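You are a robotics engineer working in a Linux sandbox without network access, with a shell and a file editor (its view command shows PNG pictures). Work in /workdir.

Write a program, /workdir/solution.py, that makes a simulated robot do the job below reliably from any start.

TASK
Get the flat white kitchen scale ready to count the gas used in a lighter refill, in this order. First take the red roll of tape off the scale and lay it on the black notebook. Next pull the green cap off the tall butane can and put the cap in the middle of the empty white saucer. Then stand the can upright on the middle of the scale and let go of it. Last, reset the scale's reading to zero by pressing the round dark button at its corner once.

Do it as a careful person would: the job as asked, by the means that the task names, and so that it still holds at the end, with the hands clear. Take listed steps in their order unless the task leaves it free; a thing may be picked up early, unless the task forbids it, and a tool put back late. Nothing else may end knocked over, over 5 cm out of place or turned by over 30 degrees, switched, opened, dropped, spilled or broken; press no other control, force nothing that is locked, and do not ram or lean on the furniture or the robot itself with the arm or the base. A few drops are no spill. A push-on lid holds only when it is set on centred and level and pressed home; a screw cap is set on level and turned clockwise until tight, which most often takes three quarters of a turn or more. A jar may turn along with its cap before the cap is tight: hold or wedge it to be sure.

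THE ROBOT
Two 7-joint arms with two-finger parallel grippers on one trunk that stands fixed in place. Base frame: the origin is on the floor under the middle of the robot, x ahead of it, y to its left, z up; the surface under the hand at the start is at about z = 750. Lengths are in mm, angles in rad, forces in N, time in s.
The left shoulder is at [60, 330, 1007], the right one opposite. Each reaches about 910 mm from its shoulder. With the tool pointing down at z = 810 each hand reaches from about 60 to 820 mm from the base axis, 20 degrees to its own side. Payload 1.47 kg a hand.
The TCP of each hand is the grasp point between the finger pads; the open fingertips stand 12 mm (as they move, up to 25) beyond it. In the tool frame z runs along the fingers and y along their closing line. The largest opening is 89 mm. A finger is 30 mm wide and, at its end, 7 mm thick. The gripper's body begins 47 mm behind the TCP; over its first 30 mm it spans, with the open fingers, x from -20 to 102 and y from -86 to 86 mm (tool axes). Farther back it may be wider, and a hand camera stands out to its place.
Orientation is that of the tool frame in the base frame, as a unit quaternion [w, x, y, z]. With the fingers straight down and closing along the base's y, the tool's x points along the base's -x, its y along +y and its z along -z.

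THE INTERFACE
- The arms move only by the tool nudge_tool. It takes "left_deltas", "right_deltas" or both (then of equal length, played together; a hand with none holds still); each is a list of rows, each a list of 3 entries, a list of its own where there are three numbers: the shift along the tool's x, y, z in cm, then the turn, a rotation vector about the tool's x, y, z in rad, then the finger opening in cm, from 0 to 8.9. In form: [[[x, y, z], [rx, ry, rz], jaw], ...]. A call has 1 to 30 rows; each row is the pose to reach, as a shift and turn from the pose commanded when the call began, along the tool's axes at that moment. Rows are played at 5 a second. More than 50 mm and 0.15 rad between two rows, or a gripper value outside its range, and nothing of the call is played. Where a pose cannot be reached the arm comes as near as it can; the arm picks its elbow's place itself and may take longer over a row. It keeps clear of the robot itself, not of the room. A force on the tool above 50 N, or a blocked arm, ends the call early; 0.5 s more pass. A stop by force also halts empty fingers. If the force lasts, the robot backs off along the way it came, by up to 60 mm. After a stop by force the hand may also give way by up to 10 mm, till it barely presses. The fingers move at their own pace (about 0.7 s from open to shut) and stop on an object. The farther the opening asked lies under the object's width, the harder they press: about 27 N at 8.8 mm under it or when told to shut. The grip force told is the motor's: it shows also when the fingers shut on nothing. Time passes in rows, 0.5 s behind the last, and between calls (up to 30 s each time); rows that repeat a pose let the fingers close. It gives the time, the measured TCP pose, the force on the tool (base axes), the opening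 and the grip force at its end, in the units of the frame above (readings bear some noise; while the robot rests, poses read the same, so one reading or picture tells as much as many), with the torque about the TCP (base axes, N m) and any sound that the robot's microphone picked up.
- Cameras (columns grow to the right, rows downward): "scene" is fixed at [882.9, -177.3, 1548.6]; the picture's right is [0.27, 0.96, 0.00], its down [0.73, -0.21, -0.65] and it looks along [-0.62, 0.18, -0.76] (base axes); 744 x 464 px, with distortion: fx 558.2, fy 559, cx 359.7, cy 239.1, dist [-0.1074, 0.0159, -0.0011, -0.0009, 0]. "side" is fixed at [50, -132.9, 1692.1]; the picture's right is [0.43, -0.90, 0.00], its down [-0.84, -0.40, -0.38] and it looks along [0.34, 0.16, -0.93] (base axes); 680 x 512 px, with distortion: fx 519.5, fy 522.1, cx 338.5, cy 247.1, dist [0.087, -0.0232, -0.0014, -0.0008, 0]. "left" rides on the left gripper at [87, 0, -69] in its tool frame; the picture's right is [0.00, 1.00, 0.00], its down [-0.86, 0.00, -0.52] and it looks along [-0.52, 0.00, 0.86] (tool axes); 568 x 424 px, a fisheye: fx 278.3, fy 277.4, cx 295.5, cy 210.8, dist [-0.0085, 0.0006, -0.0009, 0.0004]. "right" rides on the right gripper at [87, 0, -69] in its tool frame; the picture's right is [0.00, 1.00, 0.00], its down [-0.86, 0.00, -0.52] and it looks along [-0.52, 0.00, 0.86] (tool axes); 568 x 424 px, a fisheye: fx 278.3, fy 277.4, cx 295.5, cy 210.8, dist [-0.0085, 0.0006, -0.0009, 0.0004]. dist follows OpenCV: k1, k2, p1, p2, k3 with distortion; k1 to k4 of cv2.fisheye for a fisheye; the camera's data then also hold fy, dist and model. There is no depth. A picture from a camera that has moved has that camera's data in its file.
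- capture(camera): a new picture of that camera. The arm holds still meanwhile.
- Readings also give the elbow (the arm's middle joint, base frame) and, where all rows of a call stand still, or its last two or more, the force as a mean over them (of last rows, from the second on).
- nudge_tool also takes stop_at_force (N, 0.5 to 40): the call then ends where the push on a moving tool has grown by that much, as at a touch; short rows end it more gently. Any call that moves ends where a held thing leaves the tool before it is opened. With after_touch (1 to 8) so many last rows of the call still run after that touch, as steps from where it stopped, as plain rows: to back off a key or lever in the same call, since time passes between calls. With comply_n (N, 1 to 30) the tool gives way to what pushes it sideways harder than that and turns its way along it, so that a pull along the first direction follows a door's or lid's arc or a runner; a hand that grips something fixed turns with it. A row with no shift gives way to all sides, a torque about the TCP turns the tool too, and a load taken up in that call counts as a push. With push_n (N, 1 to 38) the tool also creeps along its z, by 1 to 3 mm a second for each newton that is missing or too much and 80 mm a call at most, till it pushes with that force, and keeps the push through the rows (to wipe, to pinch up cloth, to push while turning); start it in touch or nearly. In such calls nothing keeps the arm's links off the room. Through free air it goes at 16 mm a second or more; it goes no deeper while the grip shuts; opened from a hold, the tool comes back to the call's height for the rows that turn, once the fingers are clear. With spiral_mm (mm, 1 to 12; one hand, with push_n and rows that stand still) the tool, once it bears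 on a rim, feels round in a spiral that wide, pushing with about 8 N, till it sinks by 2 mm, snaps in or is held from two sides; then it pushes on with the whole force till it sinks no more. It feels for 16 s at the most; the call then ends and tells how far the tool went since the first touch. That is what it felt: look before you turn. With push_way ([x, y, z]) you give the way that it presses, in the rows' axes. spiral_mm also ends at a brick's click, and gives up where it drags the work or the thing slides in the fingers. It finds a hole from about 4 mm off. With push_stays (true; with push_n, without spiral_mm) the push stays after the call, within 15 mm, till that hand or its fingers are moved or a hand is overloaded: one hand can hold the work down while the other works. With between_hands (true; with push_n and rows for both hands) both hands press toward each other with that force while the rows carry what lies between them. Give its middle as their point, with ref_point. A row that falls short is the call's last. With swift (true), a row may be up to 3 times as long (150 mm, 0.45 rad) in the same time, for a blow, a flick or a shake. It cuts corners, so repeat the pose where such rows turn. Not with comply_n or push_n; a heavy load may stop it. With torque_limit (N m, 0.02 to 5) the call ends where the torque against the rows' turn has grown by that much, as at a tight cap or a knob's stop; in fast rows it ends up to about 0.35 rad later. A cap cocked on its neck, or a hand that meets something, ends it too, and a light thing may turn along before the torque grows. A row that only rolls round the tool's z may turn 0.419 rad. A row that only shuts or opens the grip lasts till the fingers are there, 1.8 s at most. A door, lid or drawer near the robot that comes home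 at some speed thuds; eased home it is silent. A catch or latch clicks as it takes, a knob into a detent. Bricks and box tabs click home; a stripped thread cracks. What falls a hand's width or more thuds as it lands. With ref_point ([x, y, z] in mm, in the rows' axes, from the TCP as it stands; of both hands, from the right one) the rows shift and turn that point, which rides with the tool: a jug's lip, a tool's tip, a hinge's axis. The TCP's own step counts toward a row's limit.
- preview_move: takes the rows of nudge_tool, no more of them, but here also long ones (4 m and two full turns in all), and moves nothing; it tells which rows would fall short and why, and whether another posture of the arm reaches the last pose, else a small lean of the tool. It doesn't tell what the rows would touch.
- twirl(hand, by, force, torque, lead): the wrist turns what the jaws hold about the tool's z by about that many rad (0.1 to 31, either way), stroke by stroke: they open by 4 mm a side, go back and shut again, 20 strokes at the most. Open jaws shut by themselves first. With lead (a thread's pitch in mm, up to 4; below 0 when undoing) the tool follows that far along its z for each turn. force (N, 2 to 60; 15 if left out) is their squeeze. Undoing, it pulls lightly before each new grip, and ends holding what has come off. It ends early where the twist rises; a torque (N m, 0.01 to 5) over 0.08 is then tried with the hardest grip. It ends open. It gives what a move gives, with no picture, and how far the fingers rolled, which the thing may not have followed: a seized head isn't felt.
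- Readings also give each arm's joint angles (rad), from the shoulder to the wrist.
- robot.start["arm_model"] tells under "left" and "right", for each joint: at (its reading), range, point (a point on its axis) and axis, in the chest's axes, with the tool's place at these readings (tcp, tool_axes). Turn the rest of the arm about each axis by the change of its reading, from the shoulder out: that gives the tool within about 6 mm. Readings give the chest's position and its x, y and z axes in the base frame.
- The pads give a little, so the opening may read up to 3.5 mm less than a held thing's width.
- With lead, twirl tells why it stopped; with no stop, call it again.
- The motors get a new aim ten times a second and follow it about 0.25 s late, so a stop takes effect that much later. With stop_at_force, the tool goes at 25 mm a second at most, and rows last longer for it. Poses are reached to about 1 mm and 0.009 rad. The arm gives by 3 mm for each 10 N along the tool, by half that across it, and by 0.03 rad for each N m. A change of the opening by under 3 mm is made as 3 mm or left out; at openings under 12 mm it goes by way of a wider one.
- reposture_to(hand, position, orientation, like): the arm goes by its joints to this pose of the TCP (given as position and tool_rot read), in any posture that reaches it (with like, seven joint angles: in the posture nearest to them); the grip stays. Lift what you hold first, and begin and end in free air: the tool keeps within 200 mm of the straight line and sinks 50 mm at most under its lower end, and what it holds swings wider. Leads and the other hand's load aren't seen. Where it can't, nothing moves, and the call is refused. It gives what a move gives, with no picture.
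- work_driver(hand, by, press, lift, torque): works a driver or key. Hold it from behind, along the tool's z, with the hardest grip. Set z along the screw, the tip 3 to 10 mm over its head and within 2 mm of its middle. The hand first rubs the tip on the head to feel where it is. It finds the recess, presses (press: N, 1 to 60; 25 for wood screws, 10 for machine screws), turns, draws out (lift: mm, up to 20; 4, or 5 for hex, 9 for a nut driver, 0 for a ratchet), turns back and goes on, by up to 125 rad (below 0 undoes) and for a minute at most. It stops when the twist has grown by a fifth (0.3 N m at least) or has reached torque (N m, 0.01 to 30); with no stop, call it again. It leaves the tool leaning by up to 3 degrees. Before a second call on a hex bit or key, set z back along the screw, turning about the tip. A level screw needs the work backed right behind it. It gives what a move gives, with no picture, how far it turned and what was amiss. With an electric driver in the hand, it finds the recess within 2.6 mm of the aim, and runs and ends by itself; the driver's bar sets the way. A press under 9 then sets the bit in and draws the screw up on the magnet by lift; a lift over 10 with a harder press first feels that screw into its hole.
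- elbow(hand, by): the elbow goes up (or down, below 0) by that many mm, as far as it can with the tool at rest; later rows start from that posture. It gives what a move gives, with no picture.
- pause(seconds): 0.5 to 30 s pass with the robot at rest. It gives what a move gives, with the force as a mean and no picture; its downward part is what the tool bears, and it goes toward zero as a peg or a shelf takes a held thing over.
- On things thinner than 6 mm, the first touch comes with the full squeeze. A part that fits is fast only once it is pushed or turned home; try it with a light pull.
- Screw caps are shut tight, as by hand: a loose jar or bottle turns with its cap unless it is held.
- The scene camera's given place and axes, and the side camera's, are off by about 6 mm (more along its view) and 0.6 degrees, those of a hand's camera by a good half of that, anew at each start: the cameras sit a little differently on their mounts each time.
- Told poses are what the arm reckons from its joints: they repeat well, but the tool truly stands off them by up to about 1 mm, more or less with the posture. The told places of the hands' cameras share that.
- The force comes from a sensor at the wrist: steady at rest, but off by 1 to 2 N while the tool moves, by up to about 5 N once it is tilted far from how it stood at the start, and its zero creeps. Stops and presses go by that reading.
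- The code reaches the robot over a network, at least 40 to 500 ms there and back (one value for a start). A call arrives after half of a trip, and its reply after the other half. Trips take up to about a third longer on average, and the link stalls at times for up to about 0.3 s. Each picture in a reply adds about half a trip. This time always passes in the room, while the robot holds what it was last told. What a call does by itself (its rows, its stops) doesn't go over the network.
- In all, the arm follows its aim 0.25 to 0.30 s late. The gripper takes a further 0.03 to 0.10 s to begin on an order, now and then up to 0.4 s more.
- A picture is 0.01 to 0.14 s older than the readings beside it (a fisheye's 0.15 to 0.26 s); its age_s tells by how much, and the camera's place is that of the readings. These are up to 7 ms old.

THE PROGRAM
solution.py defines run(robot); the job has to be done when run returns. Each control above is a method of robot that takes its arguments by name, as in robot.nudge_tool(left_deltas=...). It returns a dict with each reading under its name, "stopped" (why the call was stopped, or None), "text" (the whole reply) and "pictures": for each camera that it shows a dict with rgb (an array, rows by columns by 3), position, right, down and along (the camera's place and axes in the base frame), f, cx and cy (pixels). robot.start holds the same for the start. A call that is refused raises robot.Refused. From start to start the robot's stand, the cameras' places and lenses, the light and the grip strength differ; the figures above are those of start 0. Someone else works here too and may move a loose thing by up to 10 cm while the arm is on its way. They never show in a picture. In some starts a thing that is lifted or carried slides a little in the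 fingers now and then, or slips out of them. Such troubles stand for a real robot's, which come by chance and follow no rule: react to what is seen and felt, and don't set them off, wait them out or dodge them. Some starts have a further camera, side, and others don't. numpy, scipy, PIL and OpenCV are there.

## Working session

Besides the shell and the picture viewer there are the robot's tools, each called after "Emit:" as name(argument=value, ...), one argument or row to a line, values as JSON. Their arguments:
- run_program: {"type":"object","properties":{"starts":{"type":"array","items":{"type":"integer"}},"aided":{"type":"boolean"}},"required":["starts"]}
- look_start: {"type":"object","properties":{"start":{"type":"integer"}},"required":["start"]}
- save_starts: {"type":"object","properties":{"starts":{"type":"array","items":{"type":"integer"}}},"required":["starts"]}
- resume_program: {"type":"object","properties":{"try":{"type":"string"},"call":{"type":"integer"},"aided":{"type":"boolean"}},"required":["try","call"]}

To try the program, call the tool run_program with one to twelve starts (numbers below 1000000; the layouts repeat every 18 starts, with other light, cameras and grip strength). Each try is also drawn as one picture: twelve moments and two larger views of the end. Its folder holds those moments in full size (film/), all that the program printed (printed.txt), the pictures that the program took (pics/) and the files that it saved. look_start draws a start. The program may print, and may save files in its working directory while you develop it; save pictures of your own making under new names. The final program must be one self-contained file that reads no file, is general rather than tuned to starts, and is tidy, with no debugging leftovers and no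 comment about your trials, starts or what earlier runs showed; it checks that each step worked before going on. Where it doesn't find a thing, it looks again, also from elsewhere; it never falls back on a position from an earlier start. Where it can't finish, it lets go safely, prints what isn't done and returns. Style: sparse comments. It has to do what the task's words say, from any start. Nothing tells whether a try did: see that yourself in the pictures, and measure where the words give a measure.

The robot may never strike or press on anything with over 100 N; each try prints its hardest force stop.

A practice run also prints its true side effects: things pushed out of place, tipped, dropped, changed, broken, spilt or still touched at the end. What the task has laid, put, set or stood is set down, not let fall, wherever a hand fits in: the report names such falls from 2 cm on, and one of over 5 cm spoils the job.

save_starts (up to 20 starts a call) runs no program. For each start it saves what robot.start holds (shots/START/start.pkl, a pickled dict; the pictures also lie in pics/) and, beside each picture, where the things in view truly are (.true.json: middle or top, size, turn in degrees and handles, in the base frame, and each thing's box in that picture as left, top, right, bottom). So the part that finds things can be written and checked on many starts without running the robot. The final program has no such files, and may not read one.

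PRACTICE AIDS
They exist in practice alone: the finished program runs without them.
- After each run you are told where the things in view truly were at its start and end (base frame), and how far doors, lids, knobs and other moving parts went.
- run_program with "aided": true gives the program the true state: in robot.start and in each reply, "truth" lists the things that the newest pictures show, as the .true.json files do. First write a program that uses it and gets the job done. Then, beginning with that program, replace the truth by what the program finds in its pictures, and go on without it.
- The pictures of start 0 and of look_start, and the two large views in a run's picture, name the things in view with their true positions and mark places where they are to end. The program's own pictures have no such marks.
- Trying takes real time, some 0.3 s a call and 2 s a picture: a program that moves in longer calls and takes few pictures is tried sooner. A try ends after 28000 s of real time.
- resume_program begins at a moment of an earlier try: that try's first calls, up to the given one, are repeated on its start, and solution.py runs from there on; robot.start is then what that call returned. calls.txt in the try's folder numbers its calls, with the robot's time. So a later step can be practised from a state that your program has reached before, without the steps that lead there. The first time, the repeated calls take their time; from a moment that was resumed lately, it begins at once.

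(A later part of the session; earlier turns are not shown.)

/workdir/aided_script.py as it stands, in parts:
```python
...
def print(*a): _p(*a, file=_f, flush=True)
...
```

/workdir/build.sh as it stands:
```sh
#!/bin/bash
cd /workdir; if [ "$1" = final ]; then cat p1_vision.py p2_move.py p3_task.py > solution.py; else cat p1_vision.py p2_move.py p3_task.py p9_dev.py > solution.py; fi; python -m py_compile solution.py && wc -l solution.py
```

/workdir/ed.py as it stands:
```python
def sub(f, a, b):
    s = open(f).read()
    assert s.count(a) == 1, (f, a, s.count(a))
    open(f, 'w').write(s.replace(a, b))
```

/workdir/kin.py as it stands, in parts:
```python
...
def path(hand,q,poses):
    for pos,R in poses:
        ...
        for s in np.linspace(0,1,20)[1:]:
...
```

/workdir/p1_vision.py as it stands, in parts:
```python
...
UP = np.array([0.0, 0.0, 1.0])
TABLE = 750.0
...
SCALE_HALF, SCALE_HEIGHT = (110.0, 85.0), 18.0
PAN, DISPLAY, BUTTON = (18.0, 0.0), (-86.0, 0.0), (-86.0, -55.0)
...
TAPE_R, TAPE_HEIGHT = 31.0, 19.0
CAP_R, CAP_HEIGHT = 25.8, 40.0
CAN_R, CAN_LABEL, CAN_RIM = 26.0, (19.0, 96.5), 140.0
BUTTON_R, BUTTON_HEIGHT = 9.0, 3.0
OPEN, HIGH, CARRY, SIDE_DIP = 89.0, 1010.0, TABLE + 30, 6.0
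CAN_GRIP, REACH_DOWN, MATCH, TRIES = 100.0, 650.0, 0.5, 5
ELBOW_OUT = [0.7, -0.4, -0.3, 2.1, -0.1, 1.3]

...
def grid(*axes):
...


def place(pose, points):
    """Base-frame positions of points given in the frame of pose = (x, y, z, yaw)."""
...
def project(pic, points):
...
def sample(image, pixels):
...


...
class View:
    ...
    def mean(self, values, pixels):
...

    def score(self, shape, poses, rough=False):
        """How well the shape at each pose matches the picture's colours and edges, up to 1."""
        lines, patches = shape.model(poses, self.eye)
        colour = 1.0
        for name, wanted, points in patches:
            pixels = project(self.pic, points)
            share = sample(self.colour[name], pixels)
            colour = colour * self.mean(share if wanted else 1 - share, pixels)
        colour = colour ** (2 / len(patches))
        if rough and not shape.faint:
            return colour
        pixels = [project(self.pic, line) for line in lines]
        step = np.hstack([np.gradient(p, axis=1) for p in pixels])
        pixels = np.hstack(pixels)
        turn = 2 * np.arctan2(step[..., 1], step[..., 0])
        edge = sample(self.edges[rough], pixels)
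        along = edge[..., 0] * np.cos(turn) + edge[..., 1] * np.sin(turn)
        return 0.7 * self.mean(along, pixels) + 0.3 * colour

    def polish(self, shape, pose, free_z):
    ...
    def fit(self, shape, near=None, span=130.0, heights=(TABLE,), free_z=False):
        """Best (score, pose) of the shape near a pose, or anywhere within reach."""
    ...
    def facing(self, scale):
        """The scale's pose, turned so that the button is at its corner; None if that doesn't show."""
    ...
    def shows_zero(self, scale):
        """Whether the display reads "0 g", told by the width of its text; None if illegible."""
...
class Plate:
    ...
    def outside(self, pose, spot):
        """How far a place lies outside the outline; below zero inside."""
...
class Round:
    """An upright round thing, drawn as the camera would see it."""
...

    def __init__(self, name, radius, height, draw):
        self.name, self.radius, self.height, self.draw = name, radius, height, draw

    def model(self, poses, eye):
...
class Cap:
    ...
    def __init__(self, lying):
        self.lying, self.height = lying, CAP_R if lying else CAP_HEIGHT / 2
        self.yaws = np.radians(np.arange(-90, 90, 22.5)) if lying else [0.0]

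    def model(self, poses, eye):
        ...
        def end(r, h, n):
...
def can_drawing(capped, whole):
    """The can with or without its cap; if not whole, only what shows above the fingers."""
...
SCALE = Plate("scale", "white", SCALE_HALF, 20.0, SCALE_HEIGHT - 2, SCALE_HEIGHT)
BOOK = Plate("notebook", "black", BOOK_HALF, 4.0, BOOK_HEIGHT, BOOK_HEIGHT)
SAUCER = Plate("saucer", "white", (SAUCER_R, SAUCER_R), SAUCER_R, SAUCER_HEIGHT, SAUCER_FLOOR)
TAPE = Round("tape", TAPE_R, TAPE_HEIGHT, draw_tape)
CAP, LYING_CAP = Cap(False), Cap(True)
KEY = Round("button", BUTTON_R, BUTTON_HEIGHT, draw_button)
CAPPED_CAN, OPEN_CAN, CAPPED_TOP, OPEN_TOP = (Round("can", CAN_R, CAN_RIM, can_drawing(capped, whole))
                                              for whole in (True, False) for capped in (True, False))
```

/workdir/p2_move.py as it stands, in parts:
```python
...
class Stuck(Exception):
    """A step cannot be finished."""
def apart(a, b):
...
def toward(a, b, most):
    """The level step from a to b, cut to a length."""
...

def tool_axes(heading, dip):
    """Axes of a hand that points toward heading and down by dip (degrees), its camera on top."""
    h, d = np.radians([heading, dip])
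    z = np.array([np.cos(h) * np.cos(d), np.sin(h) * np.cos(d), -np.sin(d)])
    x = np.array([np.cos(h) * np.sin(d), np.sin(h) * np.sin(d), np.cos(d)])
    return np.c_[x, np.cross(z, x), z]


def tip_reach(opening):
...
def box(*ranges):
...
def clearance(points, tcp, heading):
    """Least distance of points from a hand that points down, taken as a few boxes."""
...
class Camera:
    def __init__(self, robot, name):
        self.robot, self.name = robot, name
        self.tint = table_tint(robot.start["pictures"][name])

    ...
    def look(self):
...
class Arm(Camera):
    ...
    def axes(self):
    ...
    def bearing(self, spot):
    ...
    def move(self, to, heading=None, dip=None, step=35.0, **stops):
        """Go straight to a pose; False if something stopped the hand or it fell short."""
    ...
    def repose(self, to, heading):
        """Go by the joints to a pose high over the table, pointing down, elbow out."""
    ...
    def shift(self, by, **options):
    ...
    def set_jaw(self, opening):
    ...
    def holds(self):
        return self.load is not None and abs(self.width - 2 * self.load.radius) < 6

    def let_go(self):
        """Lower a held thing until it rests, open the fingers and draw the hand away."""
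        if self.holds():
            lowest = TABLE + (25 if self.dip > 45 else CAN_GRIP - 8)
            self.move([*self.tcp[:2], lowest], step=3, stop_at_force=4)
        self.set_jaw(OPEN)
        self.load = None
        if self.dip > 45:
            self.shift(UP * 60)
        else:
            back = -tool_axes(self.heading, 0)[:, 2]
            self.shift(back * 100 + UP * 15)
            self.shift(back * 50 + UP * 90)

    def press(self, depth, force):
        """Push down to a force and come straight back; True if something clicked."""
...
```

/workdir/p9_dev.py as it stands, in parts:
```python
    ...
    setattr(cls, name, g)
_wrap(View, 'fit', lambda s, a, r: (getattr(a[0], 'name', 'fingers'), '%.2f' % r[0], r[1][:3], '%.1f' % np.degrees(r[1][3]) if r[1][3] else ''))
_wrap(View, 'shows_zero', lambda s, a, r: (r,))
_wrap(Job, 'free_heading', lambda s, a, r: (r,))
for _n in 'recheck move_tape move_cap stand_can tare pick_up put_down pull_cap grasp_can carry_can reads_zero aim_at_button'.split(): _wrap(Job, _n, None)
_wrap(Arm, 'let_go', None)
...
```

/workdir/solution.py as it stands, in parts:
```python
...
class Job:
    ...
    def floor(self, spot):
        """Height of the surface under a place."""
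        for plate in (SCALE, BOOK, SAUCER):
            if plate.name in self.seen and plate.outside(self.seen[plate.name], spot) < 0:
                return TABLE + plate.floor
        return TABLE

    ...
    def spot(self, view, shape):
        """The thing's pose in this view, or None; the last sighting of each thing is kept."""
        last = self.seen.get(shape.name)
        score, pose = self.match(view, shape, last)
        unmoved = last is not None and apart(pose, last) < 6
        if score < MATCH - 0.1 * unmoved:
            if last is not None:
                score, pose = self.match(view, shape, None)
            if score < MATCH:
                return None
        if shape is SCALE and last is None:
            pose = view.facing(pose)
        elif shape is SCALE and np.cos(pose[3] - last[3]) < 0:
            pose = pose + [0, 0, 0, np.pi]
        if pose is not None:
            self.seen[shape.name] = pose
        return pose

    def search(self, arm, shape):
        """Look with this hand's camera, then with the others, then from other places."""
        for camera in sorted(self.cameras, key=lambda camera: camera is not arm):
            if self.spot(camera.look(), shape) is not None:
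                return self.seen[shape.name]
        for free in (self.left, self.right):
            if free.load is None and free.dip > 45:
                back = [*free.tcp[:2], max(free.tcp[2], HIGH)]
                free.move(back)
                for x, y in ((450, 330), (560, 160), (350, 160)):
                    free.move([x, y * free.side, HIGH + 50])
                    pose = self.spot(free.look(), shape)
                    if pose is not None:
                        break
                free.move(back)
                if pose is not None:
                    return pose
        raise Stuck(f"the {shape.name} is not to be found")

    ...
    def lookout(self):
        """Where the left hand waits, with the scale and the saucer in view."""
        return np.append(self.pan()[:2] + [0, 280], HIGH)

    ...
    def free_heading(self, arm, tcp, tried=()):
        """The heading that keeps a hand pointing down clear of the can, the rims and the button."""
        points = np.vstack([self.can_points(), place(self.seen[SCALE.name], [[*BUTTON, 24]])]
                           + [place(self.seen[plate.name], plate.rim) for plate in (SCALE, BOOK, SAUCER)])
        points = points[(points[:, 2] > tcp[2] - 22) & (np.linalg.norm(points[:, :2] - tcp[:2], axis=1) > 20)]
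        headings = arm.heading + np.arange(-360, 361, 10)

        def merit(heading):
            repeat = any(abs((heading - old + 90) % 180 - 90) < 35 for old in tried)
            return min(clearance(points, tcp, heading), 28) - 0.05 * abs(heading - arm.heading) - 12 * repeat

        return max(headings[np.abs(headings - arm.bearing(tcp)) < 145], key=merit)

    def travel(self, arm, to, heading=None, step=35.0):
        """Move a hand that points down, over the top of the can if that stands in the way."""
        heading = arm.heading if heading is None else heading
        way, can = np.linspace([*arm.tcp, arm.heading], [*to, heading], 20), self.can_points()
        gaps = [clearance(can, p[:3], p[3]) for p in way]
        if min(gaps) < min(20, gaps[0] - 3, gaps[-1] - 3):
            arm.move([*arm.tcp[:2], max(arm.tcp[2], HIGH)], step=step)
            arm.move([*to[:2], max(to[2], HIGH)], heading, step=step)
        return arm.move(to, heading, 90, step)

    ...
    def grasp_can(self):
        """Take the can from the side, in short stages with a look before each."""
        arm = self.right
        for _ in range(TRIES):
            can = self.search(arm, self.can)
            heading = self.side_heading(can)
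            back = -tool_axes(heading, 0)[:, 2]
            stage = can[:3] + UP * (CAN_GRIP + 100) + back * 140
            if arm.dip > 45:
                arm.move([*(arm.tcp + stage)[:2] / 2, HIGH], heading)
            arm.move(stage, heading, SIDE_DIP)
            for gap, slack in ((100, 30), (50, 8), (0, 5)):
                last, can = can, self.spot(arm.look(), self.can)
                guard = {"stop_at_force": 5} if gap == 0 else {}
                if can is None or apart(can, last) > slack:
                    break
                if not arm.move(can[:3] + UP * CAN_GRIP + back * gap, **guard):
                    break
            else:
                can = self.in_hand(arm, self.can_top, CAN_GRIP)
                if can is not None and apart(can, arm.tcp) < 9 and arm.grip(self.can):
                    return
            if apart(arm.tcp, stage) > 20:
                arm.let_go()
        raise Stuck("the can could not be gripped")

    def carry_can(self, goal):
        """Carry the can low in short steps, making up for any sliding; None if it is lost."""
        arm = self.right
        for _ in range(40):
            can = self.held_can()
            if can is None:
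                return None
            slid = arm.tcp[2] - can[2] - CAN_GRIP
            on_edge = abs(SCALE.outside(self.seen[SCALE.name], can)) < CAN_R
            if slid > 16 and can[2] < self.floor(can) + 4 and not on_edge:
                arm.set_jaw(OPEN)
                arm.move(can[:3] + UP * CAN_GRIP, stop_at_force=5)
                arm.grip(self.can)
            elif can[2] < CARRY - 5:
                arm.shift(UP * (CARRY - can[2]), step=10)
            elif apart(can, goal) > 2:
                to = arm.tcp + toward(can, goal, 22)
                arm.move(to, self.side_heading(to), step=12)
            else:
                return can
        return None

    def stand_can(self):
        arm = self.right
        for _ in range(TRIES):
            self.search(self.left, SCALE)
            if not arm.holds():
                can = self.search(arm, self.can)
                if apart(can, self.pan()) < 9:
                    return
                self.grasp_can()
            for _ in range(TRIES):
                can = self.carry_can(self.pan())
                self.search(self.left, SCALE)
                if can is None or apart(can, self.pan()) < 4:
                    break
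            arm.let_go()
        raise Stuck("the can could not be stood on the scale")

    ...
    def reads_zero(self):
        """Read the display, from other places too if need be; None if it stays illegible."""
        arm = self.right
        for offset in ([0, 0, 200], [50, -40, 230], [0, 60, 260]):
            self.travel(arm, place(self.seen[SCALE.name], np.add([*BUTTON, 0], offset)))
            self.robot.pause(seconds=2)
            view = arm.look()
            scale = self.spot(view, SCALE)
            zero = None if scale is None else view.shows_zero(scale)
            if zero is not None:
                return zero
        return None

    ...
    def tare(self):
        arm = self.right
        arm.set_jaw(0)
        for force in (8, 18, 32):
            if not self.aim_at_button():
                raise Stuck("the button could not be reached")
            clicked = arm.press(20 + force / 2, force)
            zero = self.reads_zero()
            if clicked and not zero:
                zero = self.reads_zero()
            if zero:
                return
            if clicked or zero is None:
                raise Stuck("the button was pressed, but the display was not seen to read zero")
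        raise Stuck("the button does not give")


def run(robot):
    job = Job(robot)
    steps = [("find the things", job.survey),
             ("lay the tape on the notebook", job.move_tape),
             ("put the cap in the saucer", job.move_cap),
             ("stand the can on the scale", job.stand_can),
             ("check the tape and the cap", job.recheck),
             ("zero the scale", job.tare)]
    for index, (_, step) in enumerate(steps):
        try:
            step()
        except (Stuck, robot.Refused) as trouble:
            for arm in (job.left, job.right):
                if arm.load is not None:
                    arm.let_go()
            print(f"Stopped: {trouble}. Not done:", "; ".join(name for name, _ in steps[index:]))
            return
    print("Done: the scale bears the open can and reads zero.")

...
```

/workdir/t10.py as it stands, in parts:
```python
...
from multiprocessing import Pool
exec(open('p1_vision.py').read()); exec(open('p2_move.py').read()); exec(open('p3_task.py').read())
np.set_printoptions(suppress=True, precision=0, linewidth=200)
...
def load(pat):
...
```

```bash
cd /workdir && cp p3_task.py p3_old.py && python - <<'EOF'
from ed import sub
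sub('p1_vision.py', '''        return 0.7 * self.mean(along, pixels) + 0.3 * colour
''', '''        score = 0.7 * self.mean(along, pixels) + 0.3 * colour
        if isinstance(shape, Cap):
            inside = project(self.pic, patches[0][2])
            score *= 1 - self.mean(sample(self.colour["white"], inside), inside)
        return score
''')
sub('p1_vision.py', '''        self.lying, self.height = lying, CAP_R if lying else CAP_HEIGHT / 2
''', '''        self.lying, self.height = lying, CAP_R if lying else CAP_HEIGHT / 2
        self.grip = self.height + 12
''')
sub('p1_vision.py', '''    def __init__(self, name, radius, height, draw):
        self.name, self.radius, self.height, self.draw = name, radius, height, draw
''', '''    def __init__(self, name, radius, height, draw, grip=None):
        self.name, self.radius, self.height, self.draw, self.grip = name, radius, height, draw, grip
''')
sub('p1_vision.py', '''TAPE_HEIGHT, draw_tape)''', '''TAPE_HEIGHT, draw_tape, TAPE_HEIGHT + 4)''')
sub('p1_vision.py', '''(Round("can", CAN_R, CAN_RIM, can_drawing(capped, whole))
''', '''(Round("can", CAN_R, CAN_RIM, can_drawing(capped, whole), CAN_GRIP)
''')
sub('p1_vision.py', '''CAN_GRIP, REACH_DOWN, MATCH, TRIES = 100.0, 650.0, 0.5, 5
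''', '''CAN_GRIP, REACH_HIGH, REACH_LOW, MATCH, TRIES = 100.0, 650.0, 690.0, 0.5, 5
''')
sub('p2_move.py', '''abs(self.width - 2 * self.load.radius) < 6''', '''2 < self.width - self.jaw < 19''')
sub('p2_move.py', '''        """Lower a held thing until it rests, open the fingers and draw the hand away."""
        if self.holds():
            lowest = TABLE + (25 if self.dip > 45 else CAN_GRIP - 8)
            self.move([*self.tcp[:2], lowest], step=3, stop_at_force=4)
        self.set_jaw(OPEN)
''', '''        """Lower a held thing until it rests, open and draw away; True if something was set down."""
        if self.holds():
            lowest = TABLE + (23 if self.dip > 45 else CAN_GRIP - 8)
            self.move([*self.tcp[:2], lowest], step=3, stop_at_force=4)
        set_down = self.holds()
        self.set_jaw(OPEN)
''')
sub('p2_move.py', '''            self.shift(back * 50 + UP * 90)
''', '''            self.shift(back * 50 + UP * 90)
        return set_down
''')
sub('p2_move.py', '''def tool_axes(heading, dip):''', '''def off_line(spot, start, end):
    return min(apart(spot, point) for point in np.linspace(start[:2], end[:2], 30))


def tool_axes(heading, dip):''')
EOF
cat > p3_task.py <<'EOF'

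# ---------------------------------------------------------------- the job

class Job:
    def __init__(self, robot):
        self.robot, readings = robot, dict(robot.start)
        self.left, self.right = Arm(robot, "left", readings), Arm(robot, "right", readings)
        self.cameras = [self.right, self.left] + [Camera(robot, name) for name in robot.start["pictures"]
                                                  if name not in ("left", "right")]
        self.seen, self.form, self.set_down, self.blocked = {}, {}, set(), []
        self.capped = True

    # ------------------------------------------------------------ finding things

    def floor(self, spot):
        """Height of the surface under a place."""
        for plate in (SCALE, BOOK, SAUCER):
            if plate.name in self.seen and plate.outside(self.seen[plate.name], spot) < 0:
                return TABLE + plate.floor
        return TABLE

    def match(self, view, shape, near):
        if isinstance(shape, Plate):
            return view.fit(shape, near)
        loose = view.fit(shape, near, heights=(TABLE + 2, TABLE + 16), free_z=True)
        resting = view.fit(shape, loose[1], 25, (self.floor(loose[1]),))
        return loose if loose[0] > resting[0] + 0.08 and loose[1][2] > TABLE else resting

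    def spot(self, view, shape):
        """The thing's pose in this view, or None; the last sighting of each thing is kept."""
        last = self.seen.get(shape.name)
        forms = (CAP, LYING_CAP) if isinstance(shape, Cap) else (shape,)
        for near in [None] if last is None else [last, None]:
            score, pose, form = max(((*self.match(view, form, near), form) for form in forms),
                                    key=lambda fit: fit[0] + 0.05 * (fit[2] is self.form.get(shape.name)))
            if score > MATCH - 0.1 * (near is not None and apart(pose, near) < 6):
                break
        else:
            return None
        if shape is SCALE and last is None:
            pose = view.facing(pose)
        elif shape is SCALE and np.cos(pose[3] - last[3]) < 0:
            pose = pose + [0, 0, 0, np.pi]
        if pose is not None:
            self.seen[shape.name], self.form[shape.name] = pose, form
        return pose

    def search(self, arm, shape):
        """Look with this hand's camera, then with the others, then from other places."""
        for camera in sorted(self.cameras, key=lambda camera: camera is not arm):
            if self.spot(camera.look(), shape) is not None:
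                return self.seen[shape.name]
        for free in (self.left, self.right):
            if free is not arm and free.holds() and free.tcp[2] - CAN_GRIP < TABLE + 10:
                free.let_go()
            if not free.holds():
                self.point_down(free)
                back = [*free.tcp[:2], max(free.tcp[2], HIGH)]
                free.move(back)
                for x, y in ((450, 330), (560, 160), (350, 160)):
                    free.move([x, y * free.side, HIGH + 50])
                    pose = self.spot(free.look(), shape)
                    if pose is not None:
                        break
                free.move(back)
                if pose is not None:
                    return pose
        raise Stuck(f"the {shape.name} is not to be found")

    def in_hand(self, arm, shape, slack=(-14, 8)):
        """Pose of a thing between the fingers, or None."""
        expected = np.append(arm.tcp - UP * shape.grip, np.radians(arm.heading) * (shape is LYING_CAP))
        heights = np.unique(np.maximum(expected[2] + np.arange(*slack, 2.0), TABLE - 4))
        score, pose = arm.look().fit(shape, expected, 14, heights, True)
        return pose if score > MATCH - 0.08 and pose[2] > TABLE - 9 else None

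    def survey(self):
        views = [camera.view(self.robot.start["pictures"][camera.name]) for camera in self.cameras]
        for shape in (SCALE, BOOK, SAUCER, TAPE, CAPPED_CAN):
            if not any(self.spot(view, shape) is not None for view in views):
                self.search(self.right, shape)
        self.left.repose(self.lookout() + UP * 30, self.side_heading(self.seen["can"]))
        over = self.pan() + [-40, -130, 280]
        self.right.repose(over, self.right.bearing(over) + 135)

    def pan(self):
        return place(self.seen[SCALE.name], [*PAN, SCALE_HEIGHT])

    # ------------------------------------------------------------ finding ways

    def lookout(self):
        """Where the left hand waits, with the scale and the saucer in view."""
        return np.append(self.pan()[:2] + [0, 280], HIGH)

    def park_left(self):
        self.travel(self.left, self.lookout(), self.side_heading(self.seen["can"]))

    def side_heading(self, spot):
        return self.right.bearing(spot) + 45

    def tall_things(self):
        """Points on the can, and on the right hand while that holds it."""
        angle, height = grid(np.arange(0, 6.2, 0.3), np.arange(20, 181, 20)).T
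        points = place(self.seen["can"], np.c_[CAN_R * np.cos(angle), CAN_R * np.sin(angle), height])
        if self.right.dip > 45:
            return points
        hand = np.vstack([box((-15, 15), (-50, 50), (-47, 0)), box((-30, 100), (-70, 70), (-250, -60))])
        return np.vstack([points, self.right.tcp + hand @ self.right.axes.T])

    def free_heading(self, arm, tcp, along=None):
        """The heading that keeps a hand pointing down clear of the can, the rims and the button."""
        points = np.vstack([self.tall_things(), place(self.seen[SCALE.name], [[*BUTTON, 24]])]
                           + [place(self.seen[plate.name], plate.rim) for plate in (SCALE, BOOK, SAUCER)])
        points = points[(points[:, 2] > tcp[2] - 22) & (np.linalg.norm(points[:, :2] - tcp[:2], axis=1) > 20)]
        headings = arm.heading + np.arange(-360, 361, 10) if along is None else along + np.arange(-720, 721, 180)

        def merit(heading):
            repeat = any(abs((heading - old + 90) % 180 - 90) < 35 for old in self.blocked)
            return min(clearance(points, tcp, heading), 28) - 0.05 * abs(heading - arm.heading) - 12 * repeat

        return max(headings[np.abs(headings - arm.bearing(tcp)) < 145], key=merit)

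    def grip_pose(self, arm, name):
        """Where the hand has to be, and its heading, to take the tape or the cap from above."""
        pose, form = self.seen[name], self.form[name]
        tcp = pose[:3] + UP * form.grip
        return tcp, self.free_heading(arm, tcp, np.degrees(pose[3]) if form is LYING_CAP else None)

    def travel(self, arm, to, heading=None, step=35.0):
        """Move a hand that points down, over the top of the can if that stands in the way."""
        heading = arm.heading if heading is None else heading
        way, points = np.linspace([*arm.tcp, arm.heading], [*to, heading], 20), self.tall_things()
        gaps = [clearance(points, p[:3], p[3]) for p in way]
        if min(gaps) < min(20, gaps[0] - 3, gaps[-1] - 3):
            arm.move([*arm.tcp[:2], max(arm.tcp[2], HIGH)], step=step)
            arm.move([*to[:2], max(to[2], HIGH)], heading, step=step)
        return arm.move(to, heading, 90, step)

    def point_down(self, arm):
        if arm.dip < 45:
            arm.move([*arm.tcp[:2], HIGH + 20], dip=90)

    # ------------------------------------------------------------ tape and cap

    def pick_up(self, arm, shape):
        self.point_down(arm)
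        for _ in range(2 * TRIES):
            last = self.seen[shape.name]
            tcp, heading = self.grip_pose(arm, shape.name)
            if clearance(self.tall_things(), tcp, heading) < 4:
                return False
            self.travel(arm, tcp + UP * 45, heading)
            if np.linalg.norm((self.search(arm, shape) - last)[:3]) < 3 > 25 * abs(
                    np.sin(self.seen[shape.name][3] - last[3])):
                break
        else:
            return False
        self.set_down.discard(shape.name)
        form = self.form[shape.name]
        if not arm.move(self.seen[shape.name][:3] + UP * form.grip, stop_at_force=6):
            self.blocked.append(arm.heading)
        else:
            pose = self.in_hand(arm, form)
            if pose is not None and apart(pose, arm.tcp) < 7 and arm.grip(form):
                arm.move([*arm.tcp[:2], CARRY + form.grip], step=10)
                self.blocked.clear()
                return True
        arm.let_go()
        return False

    def put_down(self, arm, plate):
        shape = arm.load
        offset = -UP * shape.grip
        for _ in range(2 * TRIES):
            to = np.append(self.seen[plate.name][:2], CARRY + 2) - offset
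            if arm.holds():
                self.travel(arm, to, self.free_heading(arm, to), 25)
            if not arm.holds():
                break
            goal, held = self.search(arm, plate), self.in_hand(arm, shape)
            if held is not None:
                offset = held[:3] - arm.tcp
            if apart(arm.tcp + offset, goal) < 2.5:
                break
        if arm.let_go():
            self.set_down.add(shape.name)
        self.seen[shape.name] = np.append(arm.tcp[:2], [self.floor(arm.tcp), 0])
        arm.shift(UP * np.clip(HIGH - arm.tcp[2], 0, 70))

    def lies_on(self, arm, shape, plate, slack):
        off = apart(self.search(arm, plate), self.search(arm, shape))
        return off < slack and shape.name in self.set_down

    def move_tape(self, slack=14):
        for _ in range(2 * TRIES):
            if self.lies_on(self.right, TAPE, BOOK, slack):
                return
            if self.pick_up(self.right, TAPE):
                self.put_down(self.right, BOOK)
        raise Stuck("the tape could not be laid on the notebook")

    def move_cap(self, slack=8):
        for _ in range(2 * TRIES):
            if not self.capped and CAP.name not in self.set_down and self.right.holds():
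                self.capped = self.in_hand(self.right, OPEN_TOP, (-42, 30)) is None
            if self.capped:
                holding = self.pull_cap()
            elif self.lies_on(self.left, CAP, SAUCER, slack):
                self.park_left()
                return
            else:
                self.make_room()
                holding = self.pick_up(self.left, CAP)
            if holding:
                self.put_down(self.left, SAUCER)
        raise Stuck("the cap could not be put in the saucer")

    def pull_cap(self):
        """The right hand holds the can while the left pulls; True if the left then has the cap."""
        left = self.left
        if not self.right.holds():
            self.park_left()
            self.grasp_can()
        self.held_can()
        can = self.seen["can"]
        beyond = apart(can, left.shoulder) - REACH_HIGH
        if beyond > 0:
            self.carry_can(can[:3] + toward(can, self.pan(), 1.3 * beyond + 35))
        grip = self.seen["can"][:3] + UP * (CAN_RIM + CAP.grip)
        self.travel(left, grip + UP * 66, self.right.heading)
        if left.move(grip + UP * 40) and left.move(grip, stop_at_force=6) and left.grip(CAP):
            left.move(grip + UP * 24, step=4)
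            left.move(grip + UP * 50, step=13)
            self.capped = self.in_hand(self.right, OPEN_TOP, (-42, 30)) is None
            if not self.capped:
                self.form[CAP.name] = CAP
                left.shift(toward(left.tcp, self.seen[SAUCER.name], 90), step=25)
                return True
        left.let_go()
        return False

    def make_room(self):
        """Bring a stray cap within the left hand's reach, or take the can out of its way."""
        right, cap, can = self.right, self.seen[CAP.name], self.seen["can"]
        if apart(cap, self.left.shoulder) > REACH_LOW:
            self.park_left()
            if right.holds():
                right.let_go()
            if self.pick_up(right, CAP):
                self.put_down(right, SCALE)
                self.travel(right, self.pan() + [0, -230, 260])
        elif clearance(self.tall_things(), *self.grip_pose(self.left, CAP.name)) < 15:
            def merit(goal):
                wrist = goal - 300 * tool_axes(self.side_heading(goal), 0)[:, 2]
                return (min(off_line(cap, goal, wrist), 190) - 0.1 * apart(goal, can)
                        + 10 * min(off_line(cap, can, goal) - 70, 0))

            self.park_left()
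            if not right.holds():
                self.grasp_can()
            goals = can[:3] + grid(np.arange(-220, 121, 20), np.arange(-60, 121, 20), [0])
            self.carry_can(max((g for g in goals if 480 < apart(g, right.shoulder) < 780), key=merit))

    # ------------------------------------------------------------ can

    def held_can(self):
        can = self.in_hand(self.right, CAPPED_TOP if self.capped else OPEN_TOP, (-42, 30))
        if can is None or not self.right.holds():
            return None
        self.seen["can"] = can
        return can

    def grasp_can(self):
        """Take the can from the side, in short stages with a look before each."""
        arm = self.right
        whole, top = (CAPPED_CAN, CAPPED_TOP) if self.capped else (OPEN_CAN, OPEN_TOP)
        for _ in range(TRIES):
            can = self.search(arm, whole)
            heading = self.side_heading(can)
            back = -tool_axes(heading, 0)[:, 2]
            stage = can[:3] + UP * (CAN_GRIP + 100) + back * 140
            if arm.dip > 45:
                arm.move([*(arm.tcp + stage)[:2] / 2, HIGH], heading)
            arm.move(stage, heading, SIDE_DIP)
            for gap, slack in ((100, 30), (50, 8), (0, 5)):
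                last, can = can, self.spot(arm.look(), whole)
                guard = {"stop_at_force": 5} if gap == 0 else {}
                if can is None or apart(can, last) > slack:
                    break
                if not arm.move(can[:3] + UP * CAN_GRIP + back * gap, **guard):
                    break
            else:
                can = self.in_hand(arm, top)
                if can is not None and apart(can, arm.tcp) < 9 and arm.grip(whole):
                    return
            if apart(arm.tcp, stage) > 20:
                arm.let_go()
        raise Stuck("the can could not be gripped")

    def carry_can(self, goal):
        """Carry the can low in short steps, making up for any sliding; None if it is lost."""
        arm = self.right
        for _ in range(50):
            can = self.held_can()
            if can is None:
                return None
            slid = arm.tcp[2] - can[2] - CAN_GRIP
            on_edge = abs(SCALE.outside(self.seen[SCALE.name], can)) < CAN_R
            if slid > 16 and can[2] < self.floor(can) + 4 and not on_edge:
                arm.set_jaw(OPEN)
                arm.move(can[:3] + UP * CAN_GRIP, stop_at_force=5)
                arm.grip(arm.load)
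            elif can[2] < CARRY - 5:
                arm.shift(UP * (CARRY - can[2]), step=10)
            elif apart(can, goal) > 2:
                to = arm.tcp + toward(can, goal, 22)
                arm.move(to, self.side_heading(to), step=12)
            else:
                return can
        return None

    def stand_can(self):
        arm = self.right
        for _ in range(TRIES):
            self.search(self.left, SCALE)
            if not arm.holds():
                if apart(self.search(arm, OPEN_CAN), self.pan()) < 9:
                    return
                self.grasp_can()
            for _ in range(TRIES):
                can = self.carry_can(self.pan())
                self.search(self.left, SCALE)
                if can is None or apart(can, self.pan()) < 4:
                    break
            if can is None and arm.holds():
                # Held askew: it rights itself when set down on the level pan.
                arm.move([*arm.tcp[:2], CARRY + CAN_GRIP + 35], step=10)
                arm.move([*self.pan()[:2], arm.tcp[2]], self.side_heading(self.pan()), step=12)
            arm.let_go()
        raise Stuck("the can could not be stood on the scale")

    def recheck(self):
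        self.point_down(self.right)
        self.move_tape(25)
        self.move_cap(18)

    # ------------------------------------------------------------ button

    def button(self):
        return place(self.seen[SCALE.name], [*BUTTON, SCALE_HEIGHT])

    def reads_zero(self):
        """Read the display, from other places too if need be; None if it stays illegible."""
        arm = self.right
        for offset in ([0, 0, 200], [50, -40, 230], [0, 60, 260]):
            self.travel(arm, place(self.seen[SCALE.name], np.add([*BUTTON, 0], offset)))
            self.robot.pause(seconds=2)
            view = arm.look()
            scale = self.spot(view, SCALE)
            zero = None if scale is None else view.shows_zero(scale)
            if zero is not None:
                return zero
        return None

    def aim_at_button(self):
        """Bring the shut fingertips 10 mm over the button."""
        arm = self.right
        for height in (170, 60) + (60,) * TRIES:
            self.seen["can"] = np.append(self.pan(), 0)
            tcp = self.button() + UP * (BUTTON_HEIGHT + tip_reach(0))
            self.travel(arm, tcp + UP * height, self.free_heading(arm, tcp))
            view = arm.look()
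            if self.spot(view, SCALE) is None:
                self.search(self.left, SCALE)
            score, button = view.fit(KEY, np.append(self.button(), 0), 10, (TABLE + SCALE_HEIGHT,))
            if height < 100 and score > MATCH and apart(button, arm.tcp) < 5:
                return arm.move([*button[:2], tcp[2] + 10])
        return False

    def tare(self):
        arm = self.right
        arm.set_jaw(0)
        for force in (8, 18, 32):
            if not self.aim_at_button():
                raise Stuck("the button could not be reached")
            clicked = arm.press(20 + force / 2, force)
            zero = self.reads_zero()
            if clicked and not zero:
                zero = self.reads_zero()
            if zero:
                return
            if clicked or zero is None:
                raise Stuck("the button was pressed, but the display was not seen to read zero")
        raise Stuck("the button does not give")

    def give_up(self):
        for arm in (self.left, self.right):
            if arm.load is not None or arm.tcp[2] < HIGH - 60:
                try:
                    arm.let_go()
                except self.robot.Refused as refusal:
                    print(f"The {arm.name} hand could not be cleared: {refusal}")


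def run(robot):
    job = Job(robot)
    steps = [("find the things", job.survey),
             ("lay the tape on the notebook", job.move_tape),
             ("put the cap in the saucer", job.move_cap),
             ("stand the can on the scale", job.stand_can),
             ("check the tape and the cap", job.recheck),
             ("zero the scale", job.tare)]
    for index, (_, step) in enumerate(steps):
        try:
            step()
        except (Stuck, robot.Refused) as trouble:
            job.give_up()
            print(f"Stopped: {trouble}. Not done:", "; ".join(name for name, _ in steps[index:]))
            return
    print("Done: the scale bears the open can and reads zero.")
EOF
python - <<'EOF'
from ed import sub
sub('p3_task.py', '''            if np.linalg.norm((self.search(arm, shape) - last)[:3]) < 3 > 25 * abs(
                    np.sin(self.seen[shape.name][3] - last[3])):
''', '''            change = self.search(arm, shape) - last
            if np.linalg.norm(change[:3]) < 3 and abs(np.sin(change[3])) < 0.12:
''')
sub('p9_dev.py', "pull_cap grasp_can", "pull_cap make_room search grasp_can")
sub('p9_dev.py', "(getattr(a[0], 'name', 'fingers'), ", "(getattr(a[0], 'name', 'fingers') + 'L' * getattr(a[0], 'lying', 0), ")
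EOF
cat > p8_fault.py <<'EOF'

# ---- development only: make a held thing slip at a chosen moment
class _Faulty:
    def __init__(s, r):
        s.r, s.start, s.Refused = r, r.start, r.Refused
        s.rng = np.random.default_rng(int(sum(r.start['left_position']) * 10) + _SEED)
        s.path = {k: 0.0 for k in _FAULTS}; s.at = {k: s.rng.uniform(*v) for k, v in _FAULTS.items()}
    def __getattr__(s, name): return getattr(s.r, name)
    def nudge_tool(s, **kw):
        h = 'left' if 'left_deltas' in kw else 'right'; rows = kw[h + '_deltas']; jaw = rows[0][2]
        what = 'tape' if 4.5 < jaw < 5.5 else None if not 3.5 < jaw < 4.5 else 'cap' if h == 'left' else 'can'
        if what in s.at and 'stop_at_force' not in kw:
            p = np.array([[0, 0, 0]] + [r[0] for r in rows]) * 10
            run = s.path[what] + np.cumsum(np.linalg.norm(np.diff(p, axis=0), axis=1)); s.path[what] = run[-1]
            if run[-1] > s.at[what]:
                k = int(np.argmax(run > s.at.pop(what))); print('FAULT', what, round(run[k]))
                first = [[r[0], r[1], jaw if i < k else jaw + 1.6] for i, r in enumerate(rows[:k + 2])]
                r = s.r.nudge_tool(**{h + '_deltas': first})
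                r = s.r.nudge_tool(**{h + '_deltas': [[[0, 0, 0], [0, 0, 0], jaw]]})
                if what != 'can': r['stopped'] = 'the held thing left the tool'
                return r
        return s.r.nudge_tool(**kw)
_run0 = run
def run(robot): _run0(_Faulty(robot))
EOF
cat > fault.sh <<'EOF'
#!/bin/bash
# fault.sh seed "dict(cap=(30,160))"
cd /workdir; (cat p1_vision.py p2_move.py p3_task.py p9_dev.py; echo "_SEED, _FAULTS = $1, $2"; cat p8_fault.py) > solution.py; python -m py_compile solution.py && wc -l solution.py
EOF
chmod +x fault.sh; ./fault.sh 0 "dict(cap=(35,130), tape=(20,300), can=(30,230))"; sed -i 's/job.seen = d\[.things.\]/job.seen = d["things"]/' t10.py; python t10.py 'runs/011_start3[2-4]/data.pkl' | awk -F'|' '{print $1, substr($2,1,20), "|", substr($3,1,22)}' | head -26
```

```text
1023 solution.py
32:0 right far L   0.85 [-2.  5. -0.]  |  0.65 [-6. 10. -6.]  0
32:1 left far L   0.65 [ 0.  0. -0.]  |  0.49 [ 2. -3. -6.]  0
32:2 scene far L   0.62 [-3.  8. -0.]  |  0.36 [-8.  0. -6.]  0
32:3 side far L   0.48 [-8.  0.  3.]  |  0.40 [-8.  1. -6.]  0
32:4 left high L   0.68 [-0. -1. -0.]  |  0.51 [ 2. -5. -6.]  0
32:5 left mid L   0.57 [-2.  1. -0.]  |  0.35 [ 2. -3. -6.]  0
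32:6 left hover L   0.61 [-1.  0. -0.]  |  0.36 [ 3. -4. -6.]  0
32:7 left grip L   0.55 [ 0. -0. -0.]  |  0.33 [ 7. -2. -6.]  0
33:0 right far L   0.59 [-2.  0. -0.]  |  0.46 [-8.  2. -6.]  0
33:1 left far L   0.71 [-0. -1. -0.]  |  0.48 [-2. -1. -6.]  0
33:2 scene far L   0.54 [ 3.  6. -0.]  |  0.43 [ 3.  5. -6.]  0
33:3 side far L   0.67 [-5. -6. -0.]  |  0.62 [-5. -6. -6.]  0
33:4 left high L   0.66 [ 2.  0. -0.]  |  0.55 [-4.  2. -6.]  0
33:5 left mid L   0.77 [-1.  1. -5.]  |  0.52 [-3.  1. -6.]  0
33:6 left hover L   0.72 [-1.  0. -3.]  |  0.43 [-4.  1. -6.]  0
33:7 left grip L   0.66 [-0.  1. -0.]  |  0.34 [ 4. -2. -6.]  0
34:0 right far U   0.72 [-0.  1.  0.]  |  0.63 [ 3. -3.  6.]  0
34:1 left far U   0.68 [-1.  0.  0.]  |  0.63 [-2.  6.  6.]  0
34:2 scene far U   0.65 [  9. -10.   0 |  0.59 [11. -7.  6.]  0
34:3 side far U   0.26 [ 6. -4.  0.]  |  0.26 [ 3. -4.  6.]  0
34:4 left high U   0.70 [-0.  2.  0.]  |  0.54 [-3.  1.  6.]  0
34:5 left mid U   0.71 [-0.  1.  0.]  |  0.50 [-6. -1.  6.]  0
34:6 left hover U   0.72 [-0.  1.  0.]  |  0.50 [4. 1. 6.]  1.4s
34:7 left grip U   0.66 [-0.  1.  0.]  |  0.38 [1. 7. 6.]  2.2s
34:9 right far L   0.65 [-4.  8. -0.]  |  0.40 [-6. 16. -6.]  0
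34:10 left far L   0.71 [-2.  2. -0.]  |  0.49 [-1. -3. -6.]  0
```

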